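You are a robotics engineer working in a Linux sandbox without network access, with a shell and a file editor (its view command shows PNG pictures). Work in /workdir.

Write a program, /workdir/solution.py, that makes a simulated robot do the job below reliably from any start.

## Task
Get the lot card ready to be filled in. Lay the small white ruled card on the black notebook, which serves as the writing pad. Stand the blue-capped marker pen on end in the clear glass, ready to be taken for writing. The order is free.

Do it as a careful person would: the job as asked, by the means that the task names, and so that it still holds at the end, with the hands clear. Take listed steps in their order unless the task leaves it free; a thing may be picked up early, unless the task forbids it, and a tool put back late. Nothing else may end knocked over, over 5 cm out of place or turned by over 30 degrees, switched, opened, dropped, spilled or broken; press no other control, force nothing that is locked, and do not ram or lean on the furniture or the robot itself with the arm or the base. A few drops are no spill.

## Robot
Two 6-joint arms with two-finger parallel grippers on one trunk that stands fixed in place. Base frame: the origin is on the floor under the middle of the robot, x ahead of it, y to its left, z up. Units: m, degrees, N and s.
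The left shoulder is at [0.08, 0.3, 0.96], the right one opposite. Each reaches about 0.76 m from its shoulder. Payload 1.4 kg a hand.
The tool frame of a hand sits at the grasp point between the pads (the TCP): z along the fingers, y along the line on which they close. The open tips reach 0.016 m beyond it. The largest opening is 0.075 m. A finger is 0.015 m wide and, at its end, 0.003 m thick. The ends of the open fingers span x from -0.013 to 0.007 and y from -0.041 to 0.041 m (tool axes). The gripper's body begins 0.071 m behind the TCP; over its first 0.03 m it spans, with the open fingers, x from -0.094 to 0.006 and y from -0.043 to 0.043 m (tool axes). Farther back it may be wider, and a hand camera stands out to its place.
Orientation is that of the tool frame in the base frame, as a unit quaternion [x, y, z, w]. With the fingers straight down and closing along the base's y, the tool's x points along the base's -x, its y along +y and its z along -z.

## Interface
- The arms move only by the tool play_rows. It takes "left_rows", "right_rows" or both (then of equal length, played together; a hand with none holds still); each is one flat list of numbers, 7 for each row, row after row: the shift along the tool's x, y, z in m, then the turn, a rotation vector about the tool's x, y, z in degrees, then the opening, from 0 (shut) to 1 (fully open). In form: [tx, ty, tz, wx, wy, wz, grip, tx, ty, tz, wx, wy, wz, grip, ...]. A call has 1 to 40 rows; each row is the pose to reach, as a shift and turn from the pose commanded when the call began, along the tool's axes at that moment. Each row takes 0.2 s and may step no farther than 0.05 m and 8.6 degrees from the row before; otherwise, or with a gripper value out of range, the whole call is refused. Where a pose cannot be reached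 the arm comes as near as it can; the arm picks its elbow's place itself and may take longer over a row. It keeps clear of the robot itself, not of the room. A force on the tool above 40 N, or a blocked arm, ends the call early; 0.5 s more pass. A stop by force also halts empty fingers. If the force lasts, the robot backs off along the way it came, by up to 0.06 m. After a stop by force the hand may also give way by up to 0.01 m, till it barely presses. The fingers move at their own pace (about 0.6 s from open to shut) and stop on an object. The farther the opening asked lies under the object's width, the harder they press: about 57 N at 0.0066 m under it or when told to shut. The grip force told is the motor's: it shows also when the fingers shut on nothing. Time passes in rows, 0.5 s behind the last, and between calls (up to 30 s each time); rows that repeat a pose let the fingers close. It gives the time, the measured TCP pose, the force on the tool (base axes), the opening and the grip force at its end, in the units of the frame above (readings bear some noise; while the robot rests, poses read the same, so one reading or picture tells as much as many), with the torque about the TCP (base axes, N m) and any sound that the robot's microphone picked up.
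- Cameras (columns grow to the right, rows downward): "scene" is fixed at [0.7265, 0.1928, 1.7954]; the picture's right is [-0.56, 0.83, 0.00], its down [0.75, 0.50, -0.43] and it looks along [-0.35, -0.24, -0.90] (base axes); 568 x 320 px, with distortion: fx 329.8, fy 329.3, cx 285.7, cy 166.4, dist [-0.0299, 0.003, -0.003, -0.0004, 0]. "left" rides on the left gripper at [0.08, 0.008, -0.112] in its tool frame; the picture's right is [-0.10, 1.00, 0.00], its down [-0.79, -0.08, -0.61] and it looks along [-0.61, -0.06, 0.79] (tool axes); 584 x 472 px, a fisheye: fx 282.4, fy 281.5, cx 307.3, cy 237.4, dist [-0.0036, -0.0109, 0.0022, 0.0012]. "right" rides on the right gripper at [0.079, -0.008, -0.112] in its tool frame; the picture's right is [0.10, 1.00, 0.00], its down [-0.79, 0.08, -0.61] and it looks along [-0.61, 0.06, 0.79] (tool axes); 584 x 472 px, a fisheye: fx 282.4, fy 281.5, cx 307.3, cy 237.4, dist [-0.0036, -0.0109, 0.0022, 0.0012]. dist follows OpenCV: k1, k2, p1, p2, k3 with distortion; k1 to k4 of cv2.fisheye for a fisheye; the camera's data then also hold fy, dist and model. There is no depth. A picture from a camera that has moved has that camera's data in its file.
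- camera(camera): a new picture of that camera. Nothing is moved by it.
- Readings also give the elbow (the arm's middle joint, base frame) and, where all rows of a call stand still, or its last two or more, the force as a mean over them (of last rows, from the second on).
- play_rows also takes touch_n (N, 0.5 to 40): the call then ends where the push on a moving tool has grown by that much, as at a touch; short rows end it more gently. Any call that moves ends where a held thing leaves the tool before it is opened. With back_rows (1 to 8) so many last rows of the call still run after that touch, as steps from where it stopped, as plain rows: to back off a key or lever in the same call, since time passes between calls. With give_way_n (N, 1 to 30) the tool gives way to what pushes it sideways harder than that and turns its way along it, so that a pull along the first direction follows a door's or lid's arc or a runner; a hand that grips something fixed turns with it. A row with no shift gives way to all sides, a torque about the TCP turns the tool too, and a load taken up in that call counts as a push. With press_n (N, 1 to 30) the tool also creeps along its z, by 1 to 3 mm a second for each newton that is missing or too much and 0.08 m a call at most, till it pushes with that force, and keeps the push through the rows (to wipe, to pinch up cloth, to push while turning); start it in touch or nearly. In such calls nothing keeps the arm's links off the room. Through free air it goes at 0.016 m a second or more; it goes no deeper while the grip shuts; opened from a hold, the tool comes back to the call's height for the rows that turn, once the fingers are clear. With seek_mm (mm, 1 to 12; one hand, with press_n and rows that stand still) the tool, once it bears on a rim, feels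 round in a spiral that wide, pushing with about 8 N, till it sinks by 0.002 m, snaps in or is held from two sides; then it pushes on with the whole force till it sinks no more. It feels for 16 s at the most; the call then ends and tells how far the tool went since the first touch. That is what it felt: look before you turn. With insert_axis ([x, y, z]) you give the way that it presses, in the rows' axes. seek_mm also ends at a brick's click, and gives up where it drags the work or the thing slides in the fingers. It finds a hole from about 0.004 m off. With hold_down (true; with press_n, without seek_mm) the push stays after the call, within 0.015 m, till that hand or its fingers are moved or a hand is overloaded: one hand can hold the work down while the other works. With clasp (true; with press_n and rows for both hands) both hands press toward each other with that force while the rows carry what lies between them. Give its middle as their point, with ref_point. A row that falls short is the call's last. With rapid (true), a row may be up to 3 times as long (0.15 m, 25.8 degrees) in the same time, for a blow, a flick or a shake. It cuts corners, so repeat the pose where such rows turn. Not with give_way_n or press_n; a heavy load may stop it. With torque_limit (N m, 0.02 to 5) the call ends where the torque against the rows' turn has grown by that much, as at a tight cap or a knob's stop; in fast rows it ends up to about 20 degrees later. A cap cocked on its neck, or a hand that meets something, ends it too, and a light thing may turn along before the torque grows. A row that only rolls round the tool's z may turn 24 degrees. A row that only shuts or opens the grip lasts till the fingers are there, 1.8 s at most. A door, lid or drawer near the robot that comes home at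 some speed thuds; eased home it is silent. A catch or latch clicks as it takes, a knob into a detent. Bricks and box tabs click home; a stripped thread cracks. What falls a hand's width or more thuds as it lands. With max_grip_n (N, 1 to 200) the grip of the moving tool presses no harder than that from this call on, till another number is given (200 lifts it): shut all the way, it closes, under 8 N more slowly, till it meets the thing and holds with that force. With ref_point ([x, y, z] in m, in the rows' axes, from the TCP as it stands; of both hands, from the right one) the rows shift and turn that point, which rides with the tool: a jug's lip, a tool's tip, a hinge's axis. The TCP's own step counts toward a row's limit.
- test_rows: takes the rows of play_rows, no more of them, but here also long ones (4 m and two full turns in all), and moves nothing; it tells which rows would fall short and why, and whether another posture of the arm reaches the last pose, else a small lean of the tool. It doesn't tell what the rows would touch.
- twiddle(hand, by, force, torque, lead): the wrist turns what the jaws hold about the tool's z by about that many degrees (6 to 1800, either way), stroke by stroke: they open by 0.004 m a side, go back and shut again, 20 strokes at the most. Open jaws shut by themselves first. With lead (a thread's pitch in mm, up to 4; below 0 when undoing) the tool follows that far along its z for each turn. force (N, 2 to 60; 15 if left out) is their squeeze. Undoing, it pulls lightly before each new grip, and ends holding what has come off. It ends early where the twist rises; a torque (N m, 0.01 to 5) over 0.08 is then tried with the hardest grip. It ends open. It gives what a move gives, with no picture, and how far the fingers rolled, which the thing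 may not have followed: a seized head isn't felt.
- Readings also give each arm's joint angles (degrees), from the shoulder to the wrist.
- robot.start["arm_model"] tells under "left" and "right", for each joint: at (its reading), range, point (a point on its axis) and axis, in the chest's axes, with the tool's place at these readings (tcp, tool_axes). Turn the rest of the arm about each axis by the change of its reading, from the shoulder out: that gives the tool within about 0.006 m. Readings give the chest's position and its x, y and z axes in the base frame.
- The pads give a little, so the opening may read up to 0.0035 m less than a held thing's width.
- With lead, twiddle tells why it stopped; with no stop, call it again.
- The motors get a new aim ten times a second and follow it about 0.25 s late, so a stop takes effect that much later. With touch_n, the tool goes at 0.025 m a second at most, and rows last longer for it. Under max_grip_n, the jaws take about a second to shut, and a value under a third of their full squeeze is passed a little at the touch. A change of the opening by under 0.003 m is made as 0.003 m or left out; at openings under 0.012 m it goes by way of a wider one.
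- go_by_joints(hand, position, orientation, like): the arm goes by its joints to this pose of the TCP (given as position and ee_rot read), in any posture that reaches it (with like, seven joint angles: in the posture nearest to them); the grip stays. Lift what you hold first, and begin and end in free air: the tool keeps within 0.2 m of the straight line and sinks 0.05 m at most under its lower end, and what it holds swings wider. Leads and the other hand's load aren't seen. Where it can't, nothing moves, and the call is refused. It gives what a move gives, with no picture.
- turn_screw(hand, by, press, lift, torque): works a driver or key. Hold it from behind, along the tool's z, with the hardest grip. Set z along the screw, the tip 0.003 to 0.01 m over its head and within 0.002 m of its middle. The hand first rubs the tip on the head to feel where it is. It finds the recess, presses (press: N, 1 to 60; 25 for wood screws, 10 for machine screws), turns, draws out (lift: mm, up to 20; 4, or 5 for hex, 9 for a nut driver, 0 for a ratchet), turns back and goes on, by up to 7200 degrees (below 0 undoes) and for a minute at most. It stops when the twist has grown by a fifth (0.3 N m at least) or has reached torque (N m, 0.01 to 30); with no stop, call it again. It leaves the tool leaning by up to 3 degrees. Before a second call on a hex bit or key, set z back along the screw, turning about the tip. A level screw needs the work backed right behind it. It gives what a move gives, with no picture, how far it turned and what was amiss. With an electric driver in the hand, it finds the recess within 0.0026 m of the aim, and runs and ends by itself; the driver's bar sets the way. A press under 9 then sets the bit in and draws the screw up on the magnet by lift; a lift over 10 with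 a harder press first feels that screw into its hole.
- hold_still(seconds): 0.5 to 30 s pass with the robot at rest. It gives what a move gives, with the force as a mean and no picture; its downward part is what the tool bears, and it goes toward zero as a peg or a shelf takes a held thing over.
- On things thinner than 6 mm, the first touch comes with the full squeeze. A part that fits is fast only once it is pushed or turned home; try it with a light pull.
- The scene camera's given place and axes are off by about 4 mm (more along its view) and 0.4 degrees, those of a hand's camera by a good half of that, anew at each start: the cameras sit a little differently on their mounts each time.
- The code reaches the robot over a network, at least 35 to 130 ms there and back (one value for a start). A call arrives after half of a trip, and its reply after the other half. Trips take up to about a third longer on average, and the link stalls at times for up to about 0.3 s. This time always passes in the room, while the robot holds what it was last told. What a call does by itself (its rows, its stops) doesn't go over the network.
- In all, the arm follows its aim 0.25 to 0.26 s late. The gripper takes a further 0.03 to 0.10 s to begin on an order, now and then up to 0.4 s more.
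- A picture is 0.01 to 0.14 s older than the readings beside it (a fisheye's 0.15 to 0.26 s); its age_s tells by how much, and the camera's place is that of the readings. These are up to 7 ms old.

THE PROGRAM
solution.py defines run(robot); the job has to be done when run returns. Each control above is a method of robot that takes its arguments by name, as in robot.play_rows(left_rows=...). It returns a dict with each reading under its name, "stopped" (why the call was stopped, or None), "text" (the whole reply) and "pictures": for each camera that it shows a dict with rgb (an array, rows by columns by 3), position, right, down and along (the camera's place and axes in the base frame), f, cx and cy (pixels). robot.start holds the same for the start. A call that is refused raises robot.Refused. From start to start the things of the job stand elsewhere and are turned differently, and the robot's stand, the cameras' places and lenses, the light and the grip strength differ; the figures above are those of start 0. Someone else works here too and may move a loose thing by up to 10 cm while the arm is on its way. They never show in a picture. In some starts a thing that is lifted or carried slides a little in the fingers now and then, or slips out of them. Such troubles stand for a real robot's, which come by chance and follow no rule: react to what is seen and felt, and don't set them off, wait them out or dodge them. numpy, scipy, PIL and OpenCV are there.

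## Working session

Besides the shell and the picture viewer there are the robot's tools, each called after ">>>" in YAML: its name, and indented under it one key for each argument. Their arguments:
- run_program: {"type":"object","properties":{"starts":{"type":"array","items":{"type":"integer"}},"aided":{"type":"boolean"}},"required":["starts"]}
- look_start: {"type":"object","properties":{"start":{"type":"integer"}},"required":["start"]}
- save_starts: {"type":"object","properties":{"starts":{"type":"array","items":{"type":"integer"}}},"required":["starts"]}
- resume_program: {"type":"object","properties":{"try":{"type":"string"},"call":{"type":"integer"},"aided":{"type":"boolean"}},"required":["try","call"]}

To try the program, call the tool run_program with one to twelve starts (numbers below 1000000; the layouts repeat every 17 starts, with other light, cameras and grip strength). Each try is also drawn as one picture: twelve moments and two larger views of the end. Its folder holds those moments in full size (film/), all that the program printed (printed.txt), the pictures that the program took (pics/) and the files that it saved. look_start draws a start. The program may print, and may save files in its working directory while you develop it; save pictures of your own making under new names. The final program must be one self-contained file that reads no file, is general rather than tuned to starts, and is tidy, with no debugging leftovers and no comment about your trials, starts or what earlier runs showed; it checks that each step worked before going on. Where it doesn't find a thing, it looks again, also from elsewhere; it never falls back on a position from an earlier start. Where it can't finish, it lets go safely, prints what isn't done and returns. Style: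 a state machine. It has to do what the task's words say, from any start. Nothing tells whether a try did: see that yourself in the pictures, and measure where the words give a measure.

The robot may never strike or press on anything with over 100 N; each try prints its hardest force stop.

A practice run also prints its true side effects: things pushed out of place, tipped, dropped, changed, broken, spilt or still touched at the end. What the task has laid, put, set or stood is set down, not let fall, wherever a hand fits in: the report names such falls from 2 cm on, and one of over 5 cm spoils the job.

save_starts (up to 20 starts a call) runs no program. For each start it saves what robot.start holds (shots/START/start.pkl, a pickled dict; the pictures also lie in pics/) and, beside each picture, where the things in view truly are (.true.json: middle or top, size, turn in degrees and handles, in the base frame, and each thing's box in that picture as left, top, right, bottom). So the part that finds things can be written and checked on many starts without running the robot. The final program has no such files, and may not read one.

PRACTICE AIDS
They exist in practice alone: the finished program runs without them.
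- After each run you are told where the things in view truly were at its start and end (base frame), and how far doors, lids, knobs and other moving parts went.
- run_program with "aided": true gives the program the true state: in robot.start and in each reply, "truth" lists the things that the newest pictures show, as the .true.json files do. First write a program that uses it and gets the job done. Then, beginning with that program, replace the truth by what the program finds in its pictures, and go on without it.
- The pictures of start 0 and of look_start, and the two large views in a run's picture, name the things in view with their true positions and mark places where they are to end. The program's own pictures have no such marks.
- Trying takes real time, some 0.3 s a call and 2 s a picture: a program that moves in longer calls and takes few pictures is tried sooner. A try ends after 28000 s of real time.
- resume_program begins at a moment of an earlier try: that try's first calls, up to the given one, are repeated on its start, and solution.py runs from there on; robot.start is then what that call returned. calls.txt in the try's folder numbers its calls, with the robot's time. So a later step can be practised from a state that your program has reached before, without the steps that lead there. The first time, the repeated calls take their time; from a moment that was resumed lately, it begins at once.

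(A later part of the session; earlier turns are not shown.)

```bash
        """Check the held card in the scene. Returns how far it has moved in the hand."""
        hand, before = self.hand, self.grasp.hold
        p, frame = hand.pose
        seen = CARD_OUTLINE.find(view.seen_from(p, frame @ PLATE), before.middle, 0.03)
        if seen and seen.outside(TIP * along(0.0), CARD) < 0.004:
            self.grasp.hold = seen
        elif self.find("card", view, p, 0.25):
            self.grasp = None
            raise StepFailed("the card is not in the fingers")
        hand.load = np.c_[self.grasp.hold.corners(CARD) @ PLATE.T, np.full(4, 0.002)]
        return max(level_distance(self.grasp.hold.middle, before.middle),
                   CARD[1] / 2 * abs(wrap(self.grasp.hold.heading - before.heading, np.pi)))

    def book_stays(self, view):
        before = self.bench.book
        self.bench.book = self.find("book", view, before.middle, 0.13) or before
        return level_distance(self.bench.book.middle, before.middle) < 0.008

    def lay_card(self):
        for _ in range(5):
            path = self.bring_card(self.bench.book, 0.02)
            view = self.picture()
            if self.book_stays(view) & (self.see_held_card(view) < 0.008):
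                self.hand.go(path[0][0], path[1][0], 0.008)
                if self.book_stays(self.picture()):
                    self.release_card(path)
                    return State.SURVEY
                self.hand.go(path[0][0] + 0.03 * UP, path[1][0])
        raise StepFailed("the card could not be brought onto the notebook")

    def bring_card(self, place, height):
        """Carry the card to just over the start of its laying path, which is returned."""
        path = plan_laying(self.hand, self.bench, self.grasp.hold, place)
        if path is None:
            raise StepFailed("the place for the card is out of reach")
        over = self.hand.kin.joints(path[0][0] + height * UP, path[1][0])
        self.hand.travel(over, self.bench, gap=0.015)
        self.hand.settle(over)
        return path

    def release_card(self, path):
        hand, (p, frame, opening) = self.hand, path
        self.grasp, hand.load = None, hand.load[:0]
        self.way_out = 0.04 * (UP - unit(frame[-1, :, 2] * [1, 1, 0]))
        hand.move(np.repeat(hand.kin.joints(p, frame), 2, 0), np.repeat(opening, 2))
        hand.go(p[-1] + self.way_out * [0.3, 0.3, 1], frame[-1])
        self.way_out = None

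    # ---- trouble

    def recover(self):
        """Free the hand and put down whatever it still holds."""
        hand, grasp, way_out = self.hand, self.grasp, self.way_out
        self.way_out = None
        if way_out is not None:
            hand.relax()
            if grasp is None and hand.width > 0.004:
                hand.grip(max(hand.opening, 0.04))
            hand.go(hand.pose[0] + way_out, hand.pose[1])
        if grasp and self.visits[State.RECOVER] % 4:
            if isinstance(grasp.hold, MarkerHold) and self.holds_marker():
                self.put_marker_back()
            elif isinstance(grasp.hold, Thing):
                self.put_card_back()
        self.grasp, hand.load = None, hand.load[:0]
        return State.SURVEY

    def put_marker_back(self):
        hand, grasp = self.hand, self.grasp
        hand.travel(hand.kin.joints(grasp.p + OVER_MARKER * UP, grasp.frame), self.bench, gap=0.02)
        hand.go(grasp.p, grasp.frame, 0.012)
        hand.grip(0.035, 6)
        self.grasp = None
        hand.go(grasp.p + OVER_MARKER * UP, grasp.frame)

    def put_card_back(self):
        self.see_held_card(self.picture())
        place = self.bench.raised(self.bench.card.middle + 0.07 * along(0.0), 0.0)
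        path = self.bring_card(Thing(place, self.bench.card.heading), 0.02)
        self.hand.go(path[0][0], path[1][0], 0.008)
        self.release_card(path)


def run(robot):
    Job(robot).run()
E
cat > dev/hooks.py <<'E'


# ---- development hooks
import pickle
np.set_printoptions(precision=1,suppress=True,linewidth=220)
class Proxy:
    def __init__(s,robot): s.r=robot; s.start=robot.start; s.Refused=robot.Refused; s.T={}; s.log=[]; s.job=None; s.t=0; s.n=0; s.note(robot.start); s.rel=None
    def note(s,r):
        new={o['name']:o for o in r.get('truth',[])}
        for n in ('lot card','notebook','marker pen','tumbler'):
            if n in new and n in s.T and s.job:
                d=np.array(new[n]['centre'])-s.T[n]['centre']; g=s.job.grasp
                held=g is not None and (n=='marker pen' if isinstance(g.hold,MarkerHold) else n=='lot card')
                p,R=s.job.hand.pose
                if held:
                    rel=(np.array(new[n]['centre'])-p)@R
                    if s.rel is None or np.linalg.norm(rel-s.rel)>.004: print('    [held %s t=%.1f]'%(n,s.t),rel*1000,'tilt',new[n]['tilt']); s.rel=rel
                elif np.linalg.norm(d)>.0045: print('    [moved %s t=%.1f]'%(n,s.t),d*1000,'to',np.array(new[n]['centre'])*1000,new[n]['yaw'],new[n]['tilt'],'tcp dist %.0f'%(1000*np.linalg.norm(p-s.T[n]['centre'])))
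        s.T.update(new)
    def play_rows(s,**k):
        r=s.r.play_rows(**k); s.n+=1; s.t=r['time']
        for h in (s.job.left,s.job.right):
            if h.side+'_rows' in k: h.take_readings(r)
        s.note(r)
        for l in r['text'].split('\n'):
            if not l.startswith(('time:','left_','right_','chest ','left joints allow','right joints allow')): print('   >>',r['time'],l)
        return r
    def camera(s,camera):
        r=s.r.camera(camera=camera); s.n+=1; s.note(r); j=s.job; h=j.hand
        s.log.append(dict(n=s.n,cam=camera,pic={k:v for k,v in r['pictures'][camera].items() if k!='rgb'},T=dict(s.T),side=h.side,reading=h.reading.copy(),width=h.width,offset=h.offset,mount=h.mount_error,base=h.kin.base,bench=pickle.dumps({k:(vars(v) if isinstance(v,Thing) else v) for k,v in vars(j.bench).items()}),state=s.state,hold=None if j.grasp is None else dict(vars(j.grasp.hold))))
        return r
def hook(cls,name,after):
    f=getattr(cls,name)
    def g(self,*a,**k):
        r=f(self,*a,**k); after(self,r,*a); return r
    setattr(cls,name,g)
NAMES={'card':'lot card','book':'notebook','marker':'marker pen','glass':'tumbler'}
def errs(j):
    T=j.robot.T; return ' '.join('%s%s'%(k[0],((getattr(j.bench,k).middle-T[n]['centre'])[:2]*1000).round().astype(int)) if getattr(j.bench,k) and n in T else (k[0]+('+' if getattr(j.bench,k) else '-')) for k,n in NAMES.items())
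def wrapstate(st):
    f=getattr(Job,st.name.lower())
    def g(self):
        self.robot.state=st.name; print('%s t=%.0f call %d'%(st.name,self.robot.t,self.robot.n),errs(self)); return f(self)
    setattr(Job,st.name.lower(),g)
for st in State:
    if st is not State.FINISH: wrapstate(st)
hook(Job,'see_marker',lambda j,r,v: print('    hold mid',(j.grasp.hold.foot-j.grasp.hold.way*MARKER_LENGTH/2)*1000,'ang %.0f'%np.degrees(np.arctan2(j.grasp.hold.way[0],j.grasp.hold.way[2])),'cap' if j.grasp.hold.by_cap else 'butt','moved %.1f'%(r*1000)))
hook(Job,'see_held_card',lambda j,r,v: print('    hold mid',PLATE@j.grasp.hold.middle*1000,'moved %.1f'%(r*1000)))
hook(Job,'glass_stays',lambda j,r,vs: print('    glass stays',r,[('%.2f/%.2f'%(RIM.search(v,j.bench.glass.middle,.009)[1],RIM.search(v,j.bench.glass.middle,.13)[1])) for v in vs]))
hook(Job,'see_pressed_card',lambda j,r: print('    pressed: depth %.0f'%(1000*j.bench.depth(r.middle)),'inside %.0f'%(-1000*r.outside(j.hand.pose[0]+j.hand.pose[1][:,2]*TIP,CARD)),errs(j)[:12],j.hand.side,'tilt %.0f'%np.degrees(np.arccos(-j.hand.pose[1][2,2]))))
_sl=standing_likeness
def standing_likeness(views,glass):
    r=_sl(views,glass); print('    standing %d %.2f'%(len(views),r)); return r
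def run(robot):
    P=Proxy(robot); j=Job(P); P.job=j
    try: j.run()
    finally:
        pickle.dump(({k:v for k,v in robot.start.items() if k!='pictures'},P.log),open('log.pkl','wb'))
    print('END',{n:(P.T[n]['centre'],P.T[n]['yaw'],P.T[n]['tilt']) for n in NAMES.values() if n in P.T})
    import sys; sys.stdout.flush()
E
cat > b.sh <<'E'
#!/bin/sh
cd /workdir; cat src/*.py "$@" > solution.py; python -m py_compile solution.py
E
./b.sh dev/hooks.py && cat > dev/t_plan.py <<'E'
from mod import *
def tb(t,s):
    th=lambda n,z,da=0: Thing(np.r_[t[n]['centre'][:2],.782+z],np.radians(t[n]['yaw']+da))
    return Bench(.782,(.494 if s%17 in (8,12,14) else .444,0),th('lot card',.0015),th('notebook',.013,90),th('marker pen',.009),th('tumbler',.092))
def pose_s(h,p,R): return str(np.degrees(h.kin.joints(p,R)).round().astype(int))
if __name__=='__main__':
  for s in range(17):
    d,t=load(s); t={**t['left'],**t['right'],**t['scene']}; b=tb(t,s); rob=FakeRobot(d)
    h=Hand(rob,'right'); t0=time.time(); g=plan_marker_grasp(h,b)
    if not g.possible: print(s,'none',end=' ')
    else:
        p=plan_standing(h,replace(b,marker=None),g.hold)
        print(s,'%.1f %.1f'%(g.cost,p.cost),'cap' if g.hold.by_cap else 'butt','ang %.0f'%np.degrees(np.arctan2(*g.hold.way[[0,2]])),'bank %.0f'%np.degrees(np.arcsin(g.frame[2,1])),pose_s(h,p.p,p.frame),'lean %.0f'%np.degrees(np.arccos(-(p.frame@g.hold.way)[2]*.99999)),'%.1fs'%(time.time()-t0),end=' | ')
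    h=Hand(rob,'left'); b.marker=None; b.marker_stands=True; t0=time.time(); stop,last=plan_route(h,b); g=plan_card_grasp(h,b,Thing(stop,b.card.heading))
    path=plan_laying(h,b,g.hold,b.book)
    print('card',b.card.middle[:2],'->',stop[:2],last,'%.1f'%g.cost,'dip %.0f'%np.degrees(np.arcsin(-g.frame[2,2])),'slide %.1f'%plan_slide(h,b,b.card.middle,stop-b.card.middle).cost,'lay',path and '%.0f'%np.degrees(heading_of(path[1][0][:,2])),'%.1fs'%(time.time()-t0))
E
python dev/t_plan.py
```

```text
0 5.0 0.5 butt ang 90 bank -15 [ 25  24 140 -62 154  11] lean 5 0.1s | card [0.61 0.03] -> [ 0.46 -0.08] True 0.6 dip 4 slide 1.1 lay 30 0.1s
1 3.0 0.0 cap ang 50 bank 0 [ 18  43  72  16 104  12] lean 0 0.1s | card [0.48 0.04] -> [0.46 0.02] True 1.5 dip 8 slide 0.1 lay 50 0.2s
2 2.0 0.0 butt ang -65 bank 0 [-28  53  75  47  25  95] lean 0 0.1s | card [0.56 0.13] -> [0.47 0.06] True 0.8 dip 8 slide 0.2 lay 0 0.2s
3 4.4 0.3 cap ang -70 bank -20 [ 12  52  80  39 160 -99] lean 0 0.1s | card [0.59 0.02] -> [0.47 0.02] True 0.6 dip 8 slide 0.8 lay 50 0.2s
4 0.1 0.0 cap ang -55 bank 0 [-32  41  90  45  35  96] lean 0 0.1s | card [0.57 0.1 ] -> [0.46 0.04] True 1.3 dip 8 slide 0.4 lay 20 0.2s
5 0.7 0.7 cap ang -65 bank 0 [-22  65  51  50  26  98] lean 6 0.1s | card [ 0.61 -0.05] -> [ 0.47 -0.08] True 0.5 dip 4 slide inf lay 60 0.2s
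6 0.6 0.6 cap ang -65 bank 0 [-15  59  63  47  25 101] lean 0 0.1s | card [0.54 0.05] -> [0.47 0.02] True 0.6 dip 8 slide 0.3 lay -20 0.2s
7 2.0 0.0 butt ang -65 bank 0 [ 17  53  75  47 155 -96] lean 0 0.1s | card [0.53 0.07] -> [0.46 0.02] True 1.5 dip 8 slide 0.2 lay -15 0.2s
8 2.9 0.0 butt ang -65 bank -10 [-18  48  84  45  25  94] lean 0 0.1s | card [0.61 0.03] -> [ 0.51 -0.06] True 0.8 dip 4 slide 1.1 lay 15 0.2s
9 0.2 0.0 cap ang 65 bank -5 [ 20  29  98  42 154  77] lean 0 0.1s | card [0.62 0.06] -> [0.47 0.02] True 0.6 dip 8 slide 1.1 lay -10 0.2s
10 0.8 0.8 cap ang -60 bank 0 [-21  61  57  49  31  98] lean 6 0.1s | card [0.62 0.07] -> [0.47 0.02] True 0.6 dip 8 slide 0.9 lay 60 0.2s
11 2.1 0.0 butt ang -55 bank 0 [-24  39  93  47  35  91] lean 0 0.1s | card [0.59 0.13] -> [0.47 0.02] True 0.6 dip 8 slide 0.4 lay 0 0.2s
12 10.9 10.8 cap ang -50 bank 0 [  14   71   44   38  153 -114] lean 17 0.1s | card [ 0.62 -0.04] -> [ 0.51 -0.1 ] True 0.1 dip 4 slide inf lay 45 0.2s
13 2.4 0.4 butt ang -60 bank 0 [-20  54  70  48  30 100] lean 0 0.1s | card [0.53 0.05] -> [ 0.47 -0.  ] True 0.9 dip 8 slide 0.3 lay 35 0.2s
14 1.5 0.0 cap ang 90 bank -10 [ 25  50  99 -59 155   0] lean 0 0.1s | card [0.59 0.1 ] -> [0.51 0.06] True 0.5 dip 8 slide 0.5 lay 25 0.2s
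15 0.2 0.2 cap ang -65 bank 0 [-16  59  64  49  25  99] lean 0 0.1s | card [0.61 0.18] -> [0.47 0.02] True 0.6 dip 8 slide 0.5 lay 60 0.2s
16 1.0 0.0 cap ang 90 bank 5 [  9  45 109 -64 154   0] lean 0 0.1s | card [0.49 0.08] -> [0.46 0.02] True 1.5 dip 8 slide 0.1 lay 15 0.2s
```

```bash
cd /workdir && wc -l src/*.py dev/hooks.py && cat src/00_head.py src/10_geometry.py src/20_world.py
```

```text
   53 src/00_head.py
  112 src/10_geometry.py
   88 src/20_world.py
  290 src/25_vision.py
   39 src/27_calib.py
  178 src/30_hand.py
  175 src/35_plan.py
  470 src/40_job.py
   60 dev/hooks.py
 1465 total
"""Stand the marker in the glass and lay the lot card on the notebook.

The job is a state machine (class Job). Lengths are in metres, angles in radians,
places in the base frame.
"""
from collections import Counter
from copy import copy
from dataclasses import dataclass, replace
from enum import Enum, auto

import cv2
import numpy as np
from scipy.ndimage import gaussian_filter1d
from scipy.optimize import least_squares
from scipy.spatial.transform import Rotation

# Sizes of the things.
CARD = np.array([0.127, 0.076])
CARD_THICKNESS = 0.0015
BOOK = np.array([0.210, 0.152])
BOOK_THICKNESS = 0.013
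MARKER_LENGTH = 0.135
MARKER_RADIUS = 0.009
CAP_LENGTH = 0.047
BUTT_LENGTH = 0.007
GLASS_RADIUS = 0.038
GLASS_HEIGHT = 0.092
GLASS_FLOOR = 0.012
BENCH_HEIGHT_GUESS = 0.78               # only for the first look; the height is then measured

# The gripper, in its tool frame.
MAX_OPENING = 0.075
TIP = 0.016
CAMERA_PLACE = np.array([0.08, 0.0, -0.112])
CLEAR_VIEW = np.array([-0.24, 0.0, 0.97])   # a line of sight that the fingers do not hide

# The handling.
MARKER_HOLD = 0.02                      # from the held end of the marker to the fingers
MARKER_OPENING = 0.05
OVER_MARKER = 0.06
OVER_GLASS = 0.105
CARD_OPENING = 0.055
OVER_CARD = 0.03
CARD_PRESS = 0.007                      # how far under the card the soft arm is aimed while it slides it
BEFORE_CARD = 0.045
EDGE_GAP = 0.008                        # from the end of the red top to the lower fingertip
CARD_REST = 0.011                       # least way from there to the middle of the overhanging card
LAY_DIP = np.radians(25)                # slope of the card as its far edge touches down
LEAVE_DIP = np.radians(40)              # slope of the lower finger as it slips out from under the card


class StepFailed(Exception):
    """A step did not work; the job looks at the bench again and goes on from what it sees."""
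# ---------------------------------------------------------------- geometry

UP = np.array([0.0, 0.0, 1.0])
DOWN = np.diag([-1.0, 1.0, -1.0])       # tool frame with the fingers straight down


def rot(axis, angle):
    """Rotation matrices about the base axis 0, 1 or 2; the angle may be an array."""
    angle = np.asarray(angle, float)
    i, j = (axis + 1) % 3, (axis + 2) % 3
    m = np.zeros(angle.shape + (3, 3))
    m[..., axis, axis] = 1
    m[..., i, i] = m[..., j, j] = np.cos(angle)
    m[..., j, i] = np.sin(angle)
    m[..., i, j] = -np.sin(angle)
    return m


def turn(m, v):
    return np.einsum("...ij,...j->...i", m, v)


def unit(v):
    return v / np.linalg.norm(v, axis=-1, keepdims=True)


def along(angle):
    """Level unit vectors with the given heading."""
    return np.stack([np.cos(angle), np.sin(angle), np.zeros_like(angle)], -1)


def heading_of(v):
    return np.arctan2(v[..., 1], v[..., 0])


def wrap(angle, period=2 * np.pi):
    return (angle + period / 2) % period - period / 2


def aim(heading, tilt, roll=0.0):
    """Tool frame that leans from straight down towards a heading, rolled about its fingers."""
    return rot(2, heading) @ rot(1, -np.asarray(tilt)) @ DOWN @ rot(2, roll)


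def grid(*axes):
    """All combinations of the given values, as one flat array for each axis."""
    return [a.ravel() for a in np.meshgrid(*axes, indexing="ij")]


def degrees(start, stop, step):
    return np.radians(np.arange(start, stop + step / 2, step))


class Kinematics:
    """Closed-form kinematics of one arm: a turn, three pitches, a yaw and a roll."""

    JOINTS = [0, 1, 3, 4, 5, 6]

    def __init__(self, start, side):
        model = start["arm_model"][side]
        at, self.range = (np.radians(model[k])[self.JOINTS] for k in ("at", "range"))
        point, axis = (np.array(model[k])[self.JOINTS] for k in ("point", "axis"))
        self.base = point[0] + start["chest position"]
        self.sign = np.sign([axis[0, 2], axis[4, 0], axis[5, 2]])
        back = rot(2, -self.sign[0] * at[0])
        local = (point - point[0]) @ back.T
        self.shoulder = local[1]
        self.upper = rot(1, -at[1]) @ (local[2] - local[1])
        self.fore = rot(1, -at[1] - at[2]) @ (local[3] - local[2])
        link = rot(1, at[1:4].sum()) @ UP
        self.link = (local[4] - local[3]) @ link
        wrist = point[0] + back.T @ (local[3] + self.link * link)
        self.reach = np.array(model["tool_axes"]) @ (model["tcp"] - wrist)

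    def chain(self, q):
        """Places of elbow, pitch joint, wrist and TCP, and the tool frame."""
        swing = rot(2, self.sign[0] * q[..., 0])
        pitch = np.cumsum(q[..., 1:4], -1)
        elbow = self.base + turn(swing, self.shoulder + rot(1, pitch[..., 0]) @ self.upper)
        knuckle = elbow + turn(swing, rot(1, pitch[..., 1]) @ self.fore)
        wrist = knuckle + turn(swing, rot(1, pitch[..., 2]) @ UP) * self.link
        frame = (swing @ rot(1, pitch[..., 2] - np.pi) @ rot(0, self.sign[1] * (q[..., 4] - np.pi / 2))
                 @ rot(2, self.sign[2] * q[..., 5]) @ DOWN)
        return elbow, knuckle, wrist, wrist + frame @ self.reach, frame

    def pose(self, q):
        return self.chain(q)[3:]

    def joints(self, p, frame):
        """Joint angles with the elbow up; NaN where the arm is too short."""
        wrist = p - frame @ self.reach - self.base
        back = rot(2, -heading_of(wrist))
        local = back @ frame
        pitch = np.arctan2(local[..., 0, 2], local[..., 2, 2]) % (2 * np.pi)
        yaw = np.arcsin(np.clip(local[..., 1, 2], -1, 1))
        rest = rot(0, -yaw) @ rot(1, np.pi - pitch) @ local @ DOWN
        span = turn(back, wrist) - self.shoulder - self.link * (rot(1, pitch) @ UP)
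        a, b = np.linalg.norm(self.upper), np.linalg.norm(self.fore)
        cosine = (span[..., 0] ** 2 + span[..., 2] ** 2 - a * a - b * b) / (2 * a * b)
        bend = np.arccos(np.where(np.abs(cosine) < 1, cosine, np.nan))
        lean_upper, lean_fore = (np.arctan2(v[0], v[2]) for v in (self.upper, self.fore))
        q2 = (np.arctan2(span[..., 0], span[..., 2]) - lean_upper
              - np.arctan2(b * np.sin(bend), a + b * np.cos(bend)))
        q3 = bend + lean_upper - lean_fore
        return np.stack(np.broadcast_arrays(
            self.sign[0] * heading_of(wrist), q2, q3, pitch - q2 - q3, np.pi / 2 + self.sign[1] * yaw,
            self.sign[2] * np.arctan2(rest[..., 1, 0], rest[..., 0, 0])), -1)

    def margin(self, q):
        """Degrees left to the nearest joint limit; far below zero out of reach."""
        left = np.minimum(q - self.range[:, 0], self.range[:, 1] - q).min(-1)
        return np.nan_to_num(np.degrees(left), nan=-180.0)


# ---------------------------------------------------------------- the bench

@dataclass
class Thing:
    """Middle and heading of a thing; a marker's heading points to its cap."""
    middle: np.ndarray
    heading: float = 0.0

    def corners(self, size):
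        signs = np.array([[1, 1], [-1, 1], [-1, -1], [1, -1]])
        return self.middle + np.c_[signs * size / 2, np.zeros(4)] @ rot(2, self.heading).T

    def outside(self, points, size):
        """Level distance of points from the thing's rectangle, below zero inside it."""
        gap = np.abs(((points - self.middle) @ rot(2, self.heading))[..., :2]) - size / 2
        return np.linalg.norm(np.maximum(gap, 0), axis=-1) + np.minimum(gap.max(-1), 0)


@dataclass
class MarkerHold:
    """The held marker in the tool frame: from the pivot between the pads it runs one way to its foot."""
    pivot: np.ndarray
    way: np.ndarray
    length: float
    by_cap: bool

    @property
    def foot(self):
        return self.pivot + self.length * self.way

    def spheres(self):
        marks = np.linspace(0.006, MARKER_LENGTH - 0.006, 7)
        return np.c_[self.foot - np.outer(marks, self.way), np.full(7, MARKER_RADIUS)]


def level_distance(a, b):
    return np.linalg.norm((a - b)[..., :2], axis=-1)


def box_distance(level, height):
    """Distance from a solid, given how far a point lies beside it and above it."""
    return np.hypot(np.maximum(level, 0), np.maximum(height, 0)) + np.minimum(np.maximum(level, height), 0)


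@dataclass
class Bench:
    """What is known of the bench and of the things on it."""
    top: float = BENCH_HEIGHT_GUESS
    edge: tuple = (0.0, 0.0)            # the front edge: x = edge[0] + edge[1] * y
    card: Thing = None
    book: Thing = None
    marker: Thing = None                # while it lies on the bench
    glass: Thing = None                 # the middle of its rim
    marker_stands: bool = False

    def depth(self, points):
        """How far points lie behind the front edge."""
        return points[..., 0] - self.edge[0] - self.edge[1] * points[..., 1]

    def on_book(self, point):
        return self.book is not None and self.book.outside(point, BOOK) < 0

    def raised(self, point, height):
        """The place at a height over the bench or, where the notebook lies, over the notebook."""
        return np.r_[point[:2], self.top + height + BOOK_THICKNESS * self.on_book(point)]

    def distance(self, points):
        """Distance of points from the bench, the things on it and the robot's own trunk."""
        trunk = box_distance(points[..., 0] - 0.13, points[..., 2] - 0.93)
        top = box_distance(-self.depth(points), points[..., 2] - self.top)
        return np.minimum(np.minimum(trunk, top), self.distance_from_things(points))

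    def distance_from_things(self, points):
        height = points[..., 2] - self.top
        gaps = [np.full(height.shape, np.inf)]
        if self.book is not None:
            gaps.append(box_distance(self.book.outside(points, BOOK), height - BOOK_THICKNESS))
        if self.marker is not None:
            size = np.array([MARKER_LENGTH, 2 * MARKER_RADIUS])
            gaps.append(box_distance(self.marker.outside(points, size), height - 2 * MARKER_RADIUS))
        if self.glass is not None:
            aside = level_distance(points, self.glass.middle) - GLASS_RADIUS
            gaps.append(box_distance(aside, height - GLASS_HEIGHT))
            if self.marker_stands:
                gaps.append(box_distance(aside - 0.02, height - GLASS_FLOOR - MARKER_LENGTH))
        return np.min(gaps, 0)
```

```bash
cd /workdir && cat src/25_vision.py src/27_calib.py
```

```text
# ---------------------------------------------------------------- seeing

# Weights on the logarithms of red, green and blue, scaled so that a clear edge has a step of one.
WHITE = np.array([0.0, 2.5, 0.0])
BLUE = np.array([-1.4, 0.0, 1.4])
RED = np.array([3.5, -3.5, 0.0])
BLACK = np.array([-3.5, 1.0, 0.0])
SHADE = np.array([-4.0, -3.0, 0.0])


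class View:
    """A picture and the place of its camera."""

    def __init__(self, picture, hand=None):
        self.picture, self.hand = picture, hand
        self.colour = np.log(picture["rgb"].astype(np.float32) + 10)
        self.position = np.array(picture["position"])
        self.frame = Rotation.from_matrix(np.array([picture[k] for k in ("right", "down", "along")]).T).as_matrix()
        if hand is not None:
            self.reading, self.opening = hand.reading.copy(), hand.width
            p, frame = hand.nominal.pose(self.reading)
            self.mount = (self.position - p) @ frame, frame.T @ self.frame
            self.position, self.frame = self.placed(hand.offset, hand.mount_error)

    def placed(self, offset, mount_error):
        """Place and axes of a hand's camera, given the errors of the joints and of its mount."""
        p, frame = self.hand.kin.pose(self.reading + offset)
        tilt = Rotation.from_rotvec(mount_error[3:]).as_matrix()
        return p + frame @ (self.mount[0] + mount_error[:3]), frame @ tilt @ self.mount[1]

    def seen_from(self, origin, frame):
        """The same view, with places told in another frame."""
        view = copy(self)
        view.position, view.frame = (self.position - origin) @ frame, frame.T @ self.frame
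        return view

    def project(self, points):
        """Pixel columns and rows of points, and whether the camera can see them."""
        rays = (points - self.position) @ self.frame
        x, y, z = np.moveaxis(rays, -1, 0)
        k = self.picture["dist"]
        if self.picture["model"] == "fisheye":
            r = np.hypot(x, y) + 1e-9
            angle = np.arctan2(r, z)
            scale = angle * np.polyval([*k[::-1], 1], angle ** 2) / r
            a, b = x * scale, y * scale
            seen = (angle < 1.03) & ~self.behind_gripper(rays)
        else:
            x, y = x / z, y / z
            r2 = x * x + y * y
            scale = np.polyval([k[4], k[1], k[0], 1], r2)
            a = x * scale + 2 * k[2] * x * y + k[3] * (r2 + 2 * x * x)
            b = y * scale + 2 * k[3] * x * y + k[2] * (r2 + 2 * y * y)
            seen = (z > 0) & (r2 < 3)
        u, v = self.picture["f"] * a + self.picture["cx"], self.picture["fy"] * b + self.picture["cy"]
        rows, columns = self.colour.shape[:2]
        return u, v, seen & (u > 1) & (u < columns - 2) & (v > 1) & (v < rows - 2)

    def behind_gripper(self, rays):
        """Which lines of sight meet the fingers or the palm, judged where they cross the fingers' front."""
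        origin, way = self.mount[0], rays @ self.mount[1].T
        slope = way[..., 1:] / np.maximum(-way[..., :1], 1e-6)
        y, z = np.moveaxis(origin[1:] + (origin[0] - 0.005) * slope, -1, 0)
        depth = TIP + 0.005 - z
        between = (np.maximum(np.abs(y), np.abs(y + 0.3 * depth * slope[..., 0])) < self.opening / 2 - 0.003) & (depth < 0.065)
        beside = (np.abs(y) > self.opening / 2 + 0.007 + 0.45 * depth) & (depth < 0.065)
        return (depth > 0) & ~between & ~beside

    def sample(self, points):
        """Colours at an array of points; NaN where they are out of view."""
        u, v, seen = self.project(points)
        colours = cv2.remap(self.colour, u.astype(np.float32), v.astype(np.float32), cv2.INTER_LINEAR)
        colours[~seen] = np.nan
        return colours

    def pixel_size(self, point):
        return np.linalg.norm(point - self.position) / self.picture["f"]


class TopView:
    """A level piece of a picture, as if seen from above."""

    def __init__(self, view, middle, reach, border, step):
        self.step, self.border = step, int(border / step) + 2
        nx, ny = (int(r / step) + self.border for r in np.broadcast_to(reach, 2))
        cells = np.mgrid[-nx:nx + 1, -ny:ny + 1, 0:1][..., 0]
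        points = middle + np.moveaxis(cells, 0, -1) * step
        self.colour = view.sample(points)
        self.points = self.shifted(points, (0, 0))

    def shifted(self, image, shift):
        i, j = (self.border + int(round(s / self.step)) for s in shift[:2])
        return image[i:i + image.shape[0] - 2 * self.border, j:j + image.shape[1] - 2 * self.border]


class Outline:
    """The outline of a thing as points with outward normals, each with the colour step across it."""

    def __init__(self, parts, height, thickness, period, slack, enough):
        self.points, self.normals, self.weights = (np.vstack(x) for x in zip(*parts))
        self.height, self.thickness = height, thickness     # of the outline over the bench; of upright sides
        self.period, self.slack, self.enough = period, slack, enough
        self.probe = 0.008 + thickness / 3

    @staticmethod
    def side(a, b, count, colour):
        """Points on the line from a to b, which has the thing on its left."""
        a, b = np.r_[a, 0], np.r_[b, 0]
        points = a + (np.arange(count)[:, None] + 0.5) / count * (b - a)
        return points, np.tile(np.cross(unit(b - a), UP), (count, 1)), np.tile(colour, (count, 1))

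    @classmethod
    def rectangle(cls, size, thickness, colour, slack, enough):
        corners = Thing(np.zeros(3)).corners(size)[:, :2]
        sides = [cls.side(corners[i - 1], corners[i], 7 if i % 2 else 5, colour) for i in range(4)]
        return cls(sides, thickness, thickness, np.pi, slack, enough)

    def search(self, view, middle, reach):
        """The place and heading, round a given place, at which most of the outline shows."""
        top = TopView(view, middle, reach, np.linalg.norm(self.points, axis=1).max() + self.probe, self.probe / 2.5)
        images = {tuple(w): (top.colour @ w).astype(np.float32) for w in np.unique(self.weights, axis=0)}
        best, thing = -np.inf, None
        for heading in np.arange(0, self.period, np.radians(5)):
            points, probes = (x @ rot(2, heading).T for x in (self.points, self.probe * self.normals))
            score = 0
            for point, probe, weights in zip(points, probes, self.weights):
                image = images[tuple(weights)]
                score += np.fmin(np.fmax(top.shifted(image, point - probe) - top.shifted(image, point + probe), 0), 1.2)
            cell = np.unravel_index(score.argmax(), score.shape)
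            if score[cell] > best:
                best, thing = score[cell], Thing(top.points[cell], heading)
        return thing

    def trace(self, view, thing, reach):
        """Where the edge truly runs near each point of the outline, and which points show it."""
        frame = rot(2, thing.heading)
        points, normals = thing.middle + self.points @ frame.T, self.normals @ frame.T
        points[((view.position - points) * normals).sum(1) > 0, 2] -= self.thickness
        return trace_edge(view, points, normals, self.weights, reach)

    def fit(self, view, thing):
        """Move a first guess onto the edges. Returns the thing and the share of the outline that fits."""
        slack = max(self.slack, 0.8 * view.pixel_size(thing.middle))
        for reach in (1.4 * self.probe, self.probe, self.probe):
            edge, found = self.trace(view, thing, reach)
            if found.sum() < 5:
                return thing, 0.0
            misfit = lambda x: self.misfit(edge, Thing(thing.middle + [x[0], x[1], 0], thing.heading + 15 * x[2]))
            x = least_squares(lambda x: np.r_[misfit(x)[found], 0.05 * x], np.zeros(3), loss="cauchy", f_scale=slack).x
            share = np.mean(found & (np.abs(misfit(x)) < 2 * slack))
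            thing = Thing(thing.middle + [x[0], x[1], 0], thing.heading + 15 * x[2])
        return thing, share

    def misfit(self, edge, thing):
        return (((edge - thing.middle) @ rot(2, thing.heading) - self.points) * self.normals).sum(1)

    def find(self, view, middle, reach):
        thing, share = self.fit(view, self.search(view, middle, reach))
        return thing if share >= self.enough else None


def trace_edge(view, points, normals, weights, reach):
    """Look along each normal for the steepest fall of the weighted colour."""
    step = view.pixel_size(points.mean(0)) / 3
    width = 6
    count = int(reach / step) + 1
    offsets = step * np.arange(-count - width, count + width + 1)
    colours = view.sample(points[:, None] + offsets[:, None] * normals[:, None])
    profile = np.einsum("nkc,nc->nk", colours, weights)
    slope = np.nan_to_num(-gaussian_filter1d(profile, 2.5, order=1, truncate=2.4))[:, width - 1:1 - width]
    k, n = slope[:, 1:-1].argmax(1) + 1, np.arange(len(points))
    before, peak, after = slope[n, k - 1], slope[n, k], slope[n, k + 1]
    shift = np.clip(0.5 * (before - after) / np.minimum(before - 2 * peak + after, -1e-9), -1, 1)
    found = (profile[n, k - 1] - profile[n, k - 1 + 2 * width] > 0.5) & (peak > np.maximum(before, after))
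    return points + (offsets[k + width - 1] + shift * step)[:, None] * normals, found


class MarkerOutline(Outline):
    """The lying marker: a blue cap, a white barrel and a blue butt."""

    def __init__(self):
        end, r, neck = MARKER_LENGTH / 2, MARKER_RADIUS, MARKER_LENGTH / 2 - CAP_LENGTH
        sides = [((end - 0.004, r), (neck + 0.004, r), 4, BLUE), ((neck + 0.004, -r), (end - 0.004, -r), 4, BLUE),
                 ((neck, r), (0.014 - end, r), 5, WHITE), ((0.014 - end, -r), (neck, -r), 5, WHITE),
                 ((end, -r / 2), (end, r / 2), 2, BLUE), ((-end, r / 2), (-end, -r / 2), 2, BLUE)]
        super().__init__([self.side(*side) for side in sides], MARKER_RADIUS, 0.0, 2 * np.pi, 0.003, 0.5)

    def find(self, view, middle, reach):
        thing = super().find(view, middle, reach)
        if thing and marker_likeness(view, thing.middle[None], along(thing.heading)[None])[0] > 0.5:
            return thing
        return None


def blue_and_pale(colours):
    """How surely colours are the blue of the cap, and how surely they are without a hue."""
    red, green, blue = np.moveaxis(colours, -1, 0)
    is_blue = np.clip((blue - red - 0.3) / 0.2, 0, 1)
    return is_blue, (1 - is_blue) * np.clip((0.4 - red + green) / 0.15, 0, 1)


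def marker_likeness(view, middles, axes):
    """For several guesses at the marker's middle and axis: how far its cap and barrel show there, from 0 to 1."""
    marks = MARKER_LENGTH * np.array([0.23, 0.32, 0.41, -0.36, -0.26, -0.16, -0.06, 0.04])
    colours = view.sample(middles[:, None] + marks[:, None] * axes[:, None])
    is_blue, is_pale = blue_and_pale(colours)
    is_light = colours[:, 3:, 1] > colours[:, :3, 1].min(1, keepdims=True) + 0.3
    return np.minimum(np.nan_to_num(is_blue[:, :3]).mean(1), np.nan_to_num(is_pale[:, 3:] * is_light).mean(1))


def standing_likeness(views, glass):
    """How well one marker that stands in the glass, leaning or not, explains all these views."""
    x, y = grid(*[np.arange(-0.03, 0.031, 0.006)] * 2)
    spots = np.c_[x, y, 0 * x][np.hypot(x, y) < 0.034]
    foot, neck = (spots[k] for k in grid(*[np.arange(len(spots))] * 2))
    foot = foot - (GLASS_HEIGHT - GLASS_FLOOR) * UP
    axes = unit(neck - foot)
    middles = glass.middle + foot + axes * MARKER_LENGTH / 2
    return max(np.min([marker_likeness(view, middles, end * axes) for view in views], 0).max() for end in (1, -1))


CARD_OUTLINE = Outline.rectangle(CARD, CARD_THICKNESS, WHITE, 0.0015, 0.6)
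BOOK_OUTLINE = Outline.rectangle(BOOK, BOOK_THICKNESS, BLACK, 0.003, 0.58)


class Rim:
    """The glass shows by its rim, a thin dark ring."""

    height = GLASS_HEIGHT
    enough = 0.38
    SPOKES = along(degrees(0, 350, 10))

    def search(self, view, middle, reach):
        """The strongest ring round a place, and its strength."""
        pixel = view.pixel_size(middle)
        width, step = max(0.004, 1.6 * pixel), np.clip(pixel / 2, 0.001, 0.0015)
        top = TopView(view, middle, reach, GLASS_RADIUS + step + width, step)
        shade = cv2.GaussianBlur((top.colour @ SHADE).astype(np.float32), (3, 3), 0.7)
        score = 0
        for spoke in self.SPOKES:
            inner, outer, *ring = (top.shifted(shade, spoke * (GLASS_RADIUS + d)) for d in (-width, width, -0.001, 0.001))
            score += np.nan_to_num(np.clip(np.maximum(*ring) - np.maximum(inner, outer), -0.5, 1))
        cell = np.unravel_index(score.argmax(), score.shape)
        return Thing(top.points[cell]), score[cell] / len(self.SPOKES)

    def find(self, view, middle, reach):
        thing, strength = self.search(view, middle, reach)
        return thing if strength >= self.enough else None


RIM = Rim()
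FINDERS = {"book": BOOK_OUTLINE, "card": CARD_OUTLINE, "marker": MarkerOutline(), "glass": RIM}


def find_edge(view, height, guess, reach, span):
    """The bench's front edge, where its red top ends, as x = a + b * y; None if too little of it shows."""
    y = np.linspace(*span, 40)
    points = np.c_[guess[0] + guess[1] * y, y, np.full(40, height)]
    edge, found = trace_edge(view, points, np.tile([-1.0, 0, 0], (40, 1)), np.tile(RED, (40, 1)), reach)
    x, y = edge[found, 0], edge[found, 1]
    if len(x) < 10:
        return None
    i, j = np.triu_indices(len(x), 3)
    slopes = (x[j] - x[i]) / (y[j] - y[i])
    near = np.abs(x - x[i, None] - slopes[:, None] * (y - y[i, None])) < max(0.002, view.pixel_size(edge.mean(0)))
    near = near[near.sum(1).argmax()]
    return tuple(np.polyfit(y[near], x[near], 1)[::-1]) if near.sum() >= 10 else None


def see_marker_hold(view, hold):
    """How the marker now lies between the fingers: it may have slid along them or swung round."""
    slide, swing = grid(np.arange(-0.04, 0.041, 0.002), degrees(-40, 40, 2))
    ways = rot(1, swing) @ hold.way
    feet = hold.pivot + ways * (hold.length + slide)[:, None]
    marks = np.arange(-0.009, MARKER_LENGTH + 0.01, 0.003)
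    from_cap = MARKER_LENGTH - marks if hold.by_cap else marks
    beyond = (marks < 0) | (marks > MARKER_LENGTH)
    barrel = (from_cap > CAP_LENGTH) & (from_cap < MARKER_LENGTH - BUTT_LENGTH)
    axis = feet[:, None] - marks[:, None] * ways[:, None]
    sight = view.position - axis
    lengthwise = (sight * ways[:, None]).sum(-1, keepdims=True)
    facing = unit(sight - lengthwise * ways[:, None])
    end_on = beyond[:, None] & (lengthwise * marks[:, None] < 0)
    is_blue, is_pale = blue_and_pale(view.sample(axis + MARKER_RADIUS * np.where(end_on, -facing, facing)))
    agreement = np.where(beyond, 1 - is_blue, np.where(barrel, is_pale, is_blue))
    score = np.nan_to_num(agreement, nan=0.85).sum(1) - 60 * np.abs(slide) - 4 * np.abs(swing)
    best = score.argmax()
    return replace(hold, way=ways[best], length=hold.length + slide[best])


def fit_arm(hand, views, sightings, card, height_doubt):
    """Fit the errors of an arm's joint readings and camera mount to several views of the card.

    The readings err by degrees, the fingertips only by millimetres, and each view has some backlash
    of its own. Returns both kinds of error and where the arm finds the card; None if the views disagree."""
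    doubt = np.r_[np.full(6, np.radians(3)), np.full(3, 0.002), np.full(3, np.radians(0.25)),
                  0.007, 0.007, height_doubt, np.radians(0.7), 0.0005, np.full(6 * len(views), np.radians(0.2))]

    def unpack(scaled):
        x = scaled * doubt
        places = [view.placed(x[:6] + backlash, x[6:12]) for view, backlash in zip(views, x[17:].reshape(-1, 6))]
        return Thing(card.middle + x[12:15], card.heading + x[15]), places, x[16]

    def residuals(scaled, rays):
        guess, places, blur = unpack(scaled)
        tips = hand.kin.pose(hand.home + np.outer([0, 1], scaled[:6] * doubt[:6]))[0]
        parts = [scaled, (tips[1] - tips[0]) / [0.003, 0.004, 0.002]]
        for (position, frame), (ray, sink, found) in zip(places, rays):
            way = ray @ frame.T
            edge = position + way * (guess.middle[2] - sink - position[2]) / way[:, 2:]
            parts.append(np.arcsinh((CARD_OUTLINE.misfit(edge, guess)[found] - blur) / 0.0005))
        return np.concatenate(parts)

    scaled = np.zeros(len(doubt))
    for reach in (0.016, 0.008, 0.003):
        rays = []
        for view, seen in zip(views, sightings):
            edge, found = CARD_OUTLINE.trace(view, seen, reach)
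            rays.append((unit((edge - view.position) @ view.frame), seen.middle[2] - edge[:, 2:], found))
        scaled = least_squares(residuals, scaled, max_nfev=20, args=(rays,)).x
        guess, places, _ = unpack(scaled)
        sightings = [guess] * len(views)
        for view, place in zip(views, places):
            view.position, view.frame = place
    if min(found.mean() for _, _, found in rays) < 0.6 or np.abs(scaled[17:]).max() > 4:
        return None
    return scaled[:6] * doubt[:6], scaled[6:12] * doubt[6:12], guess
```

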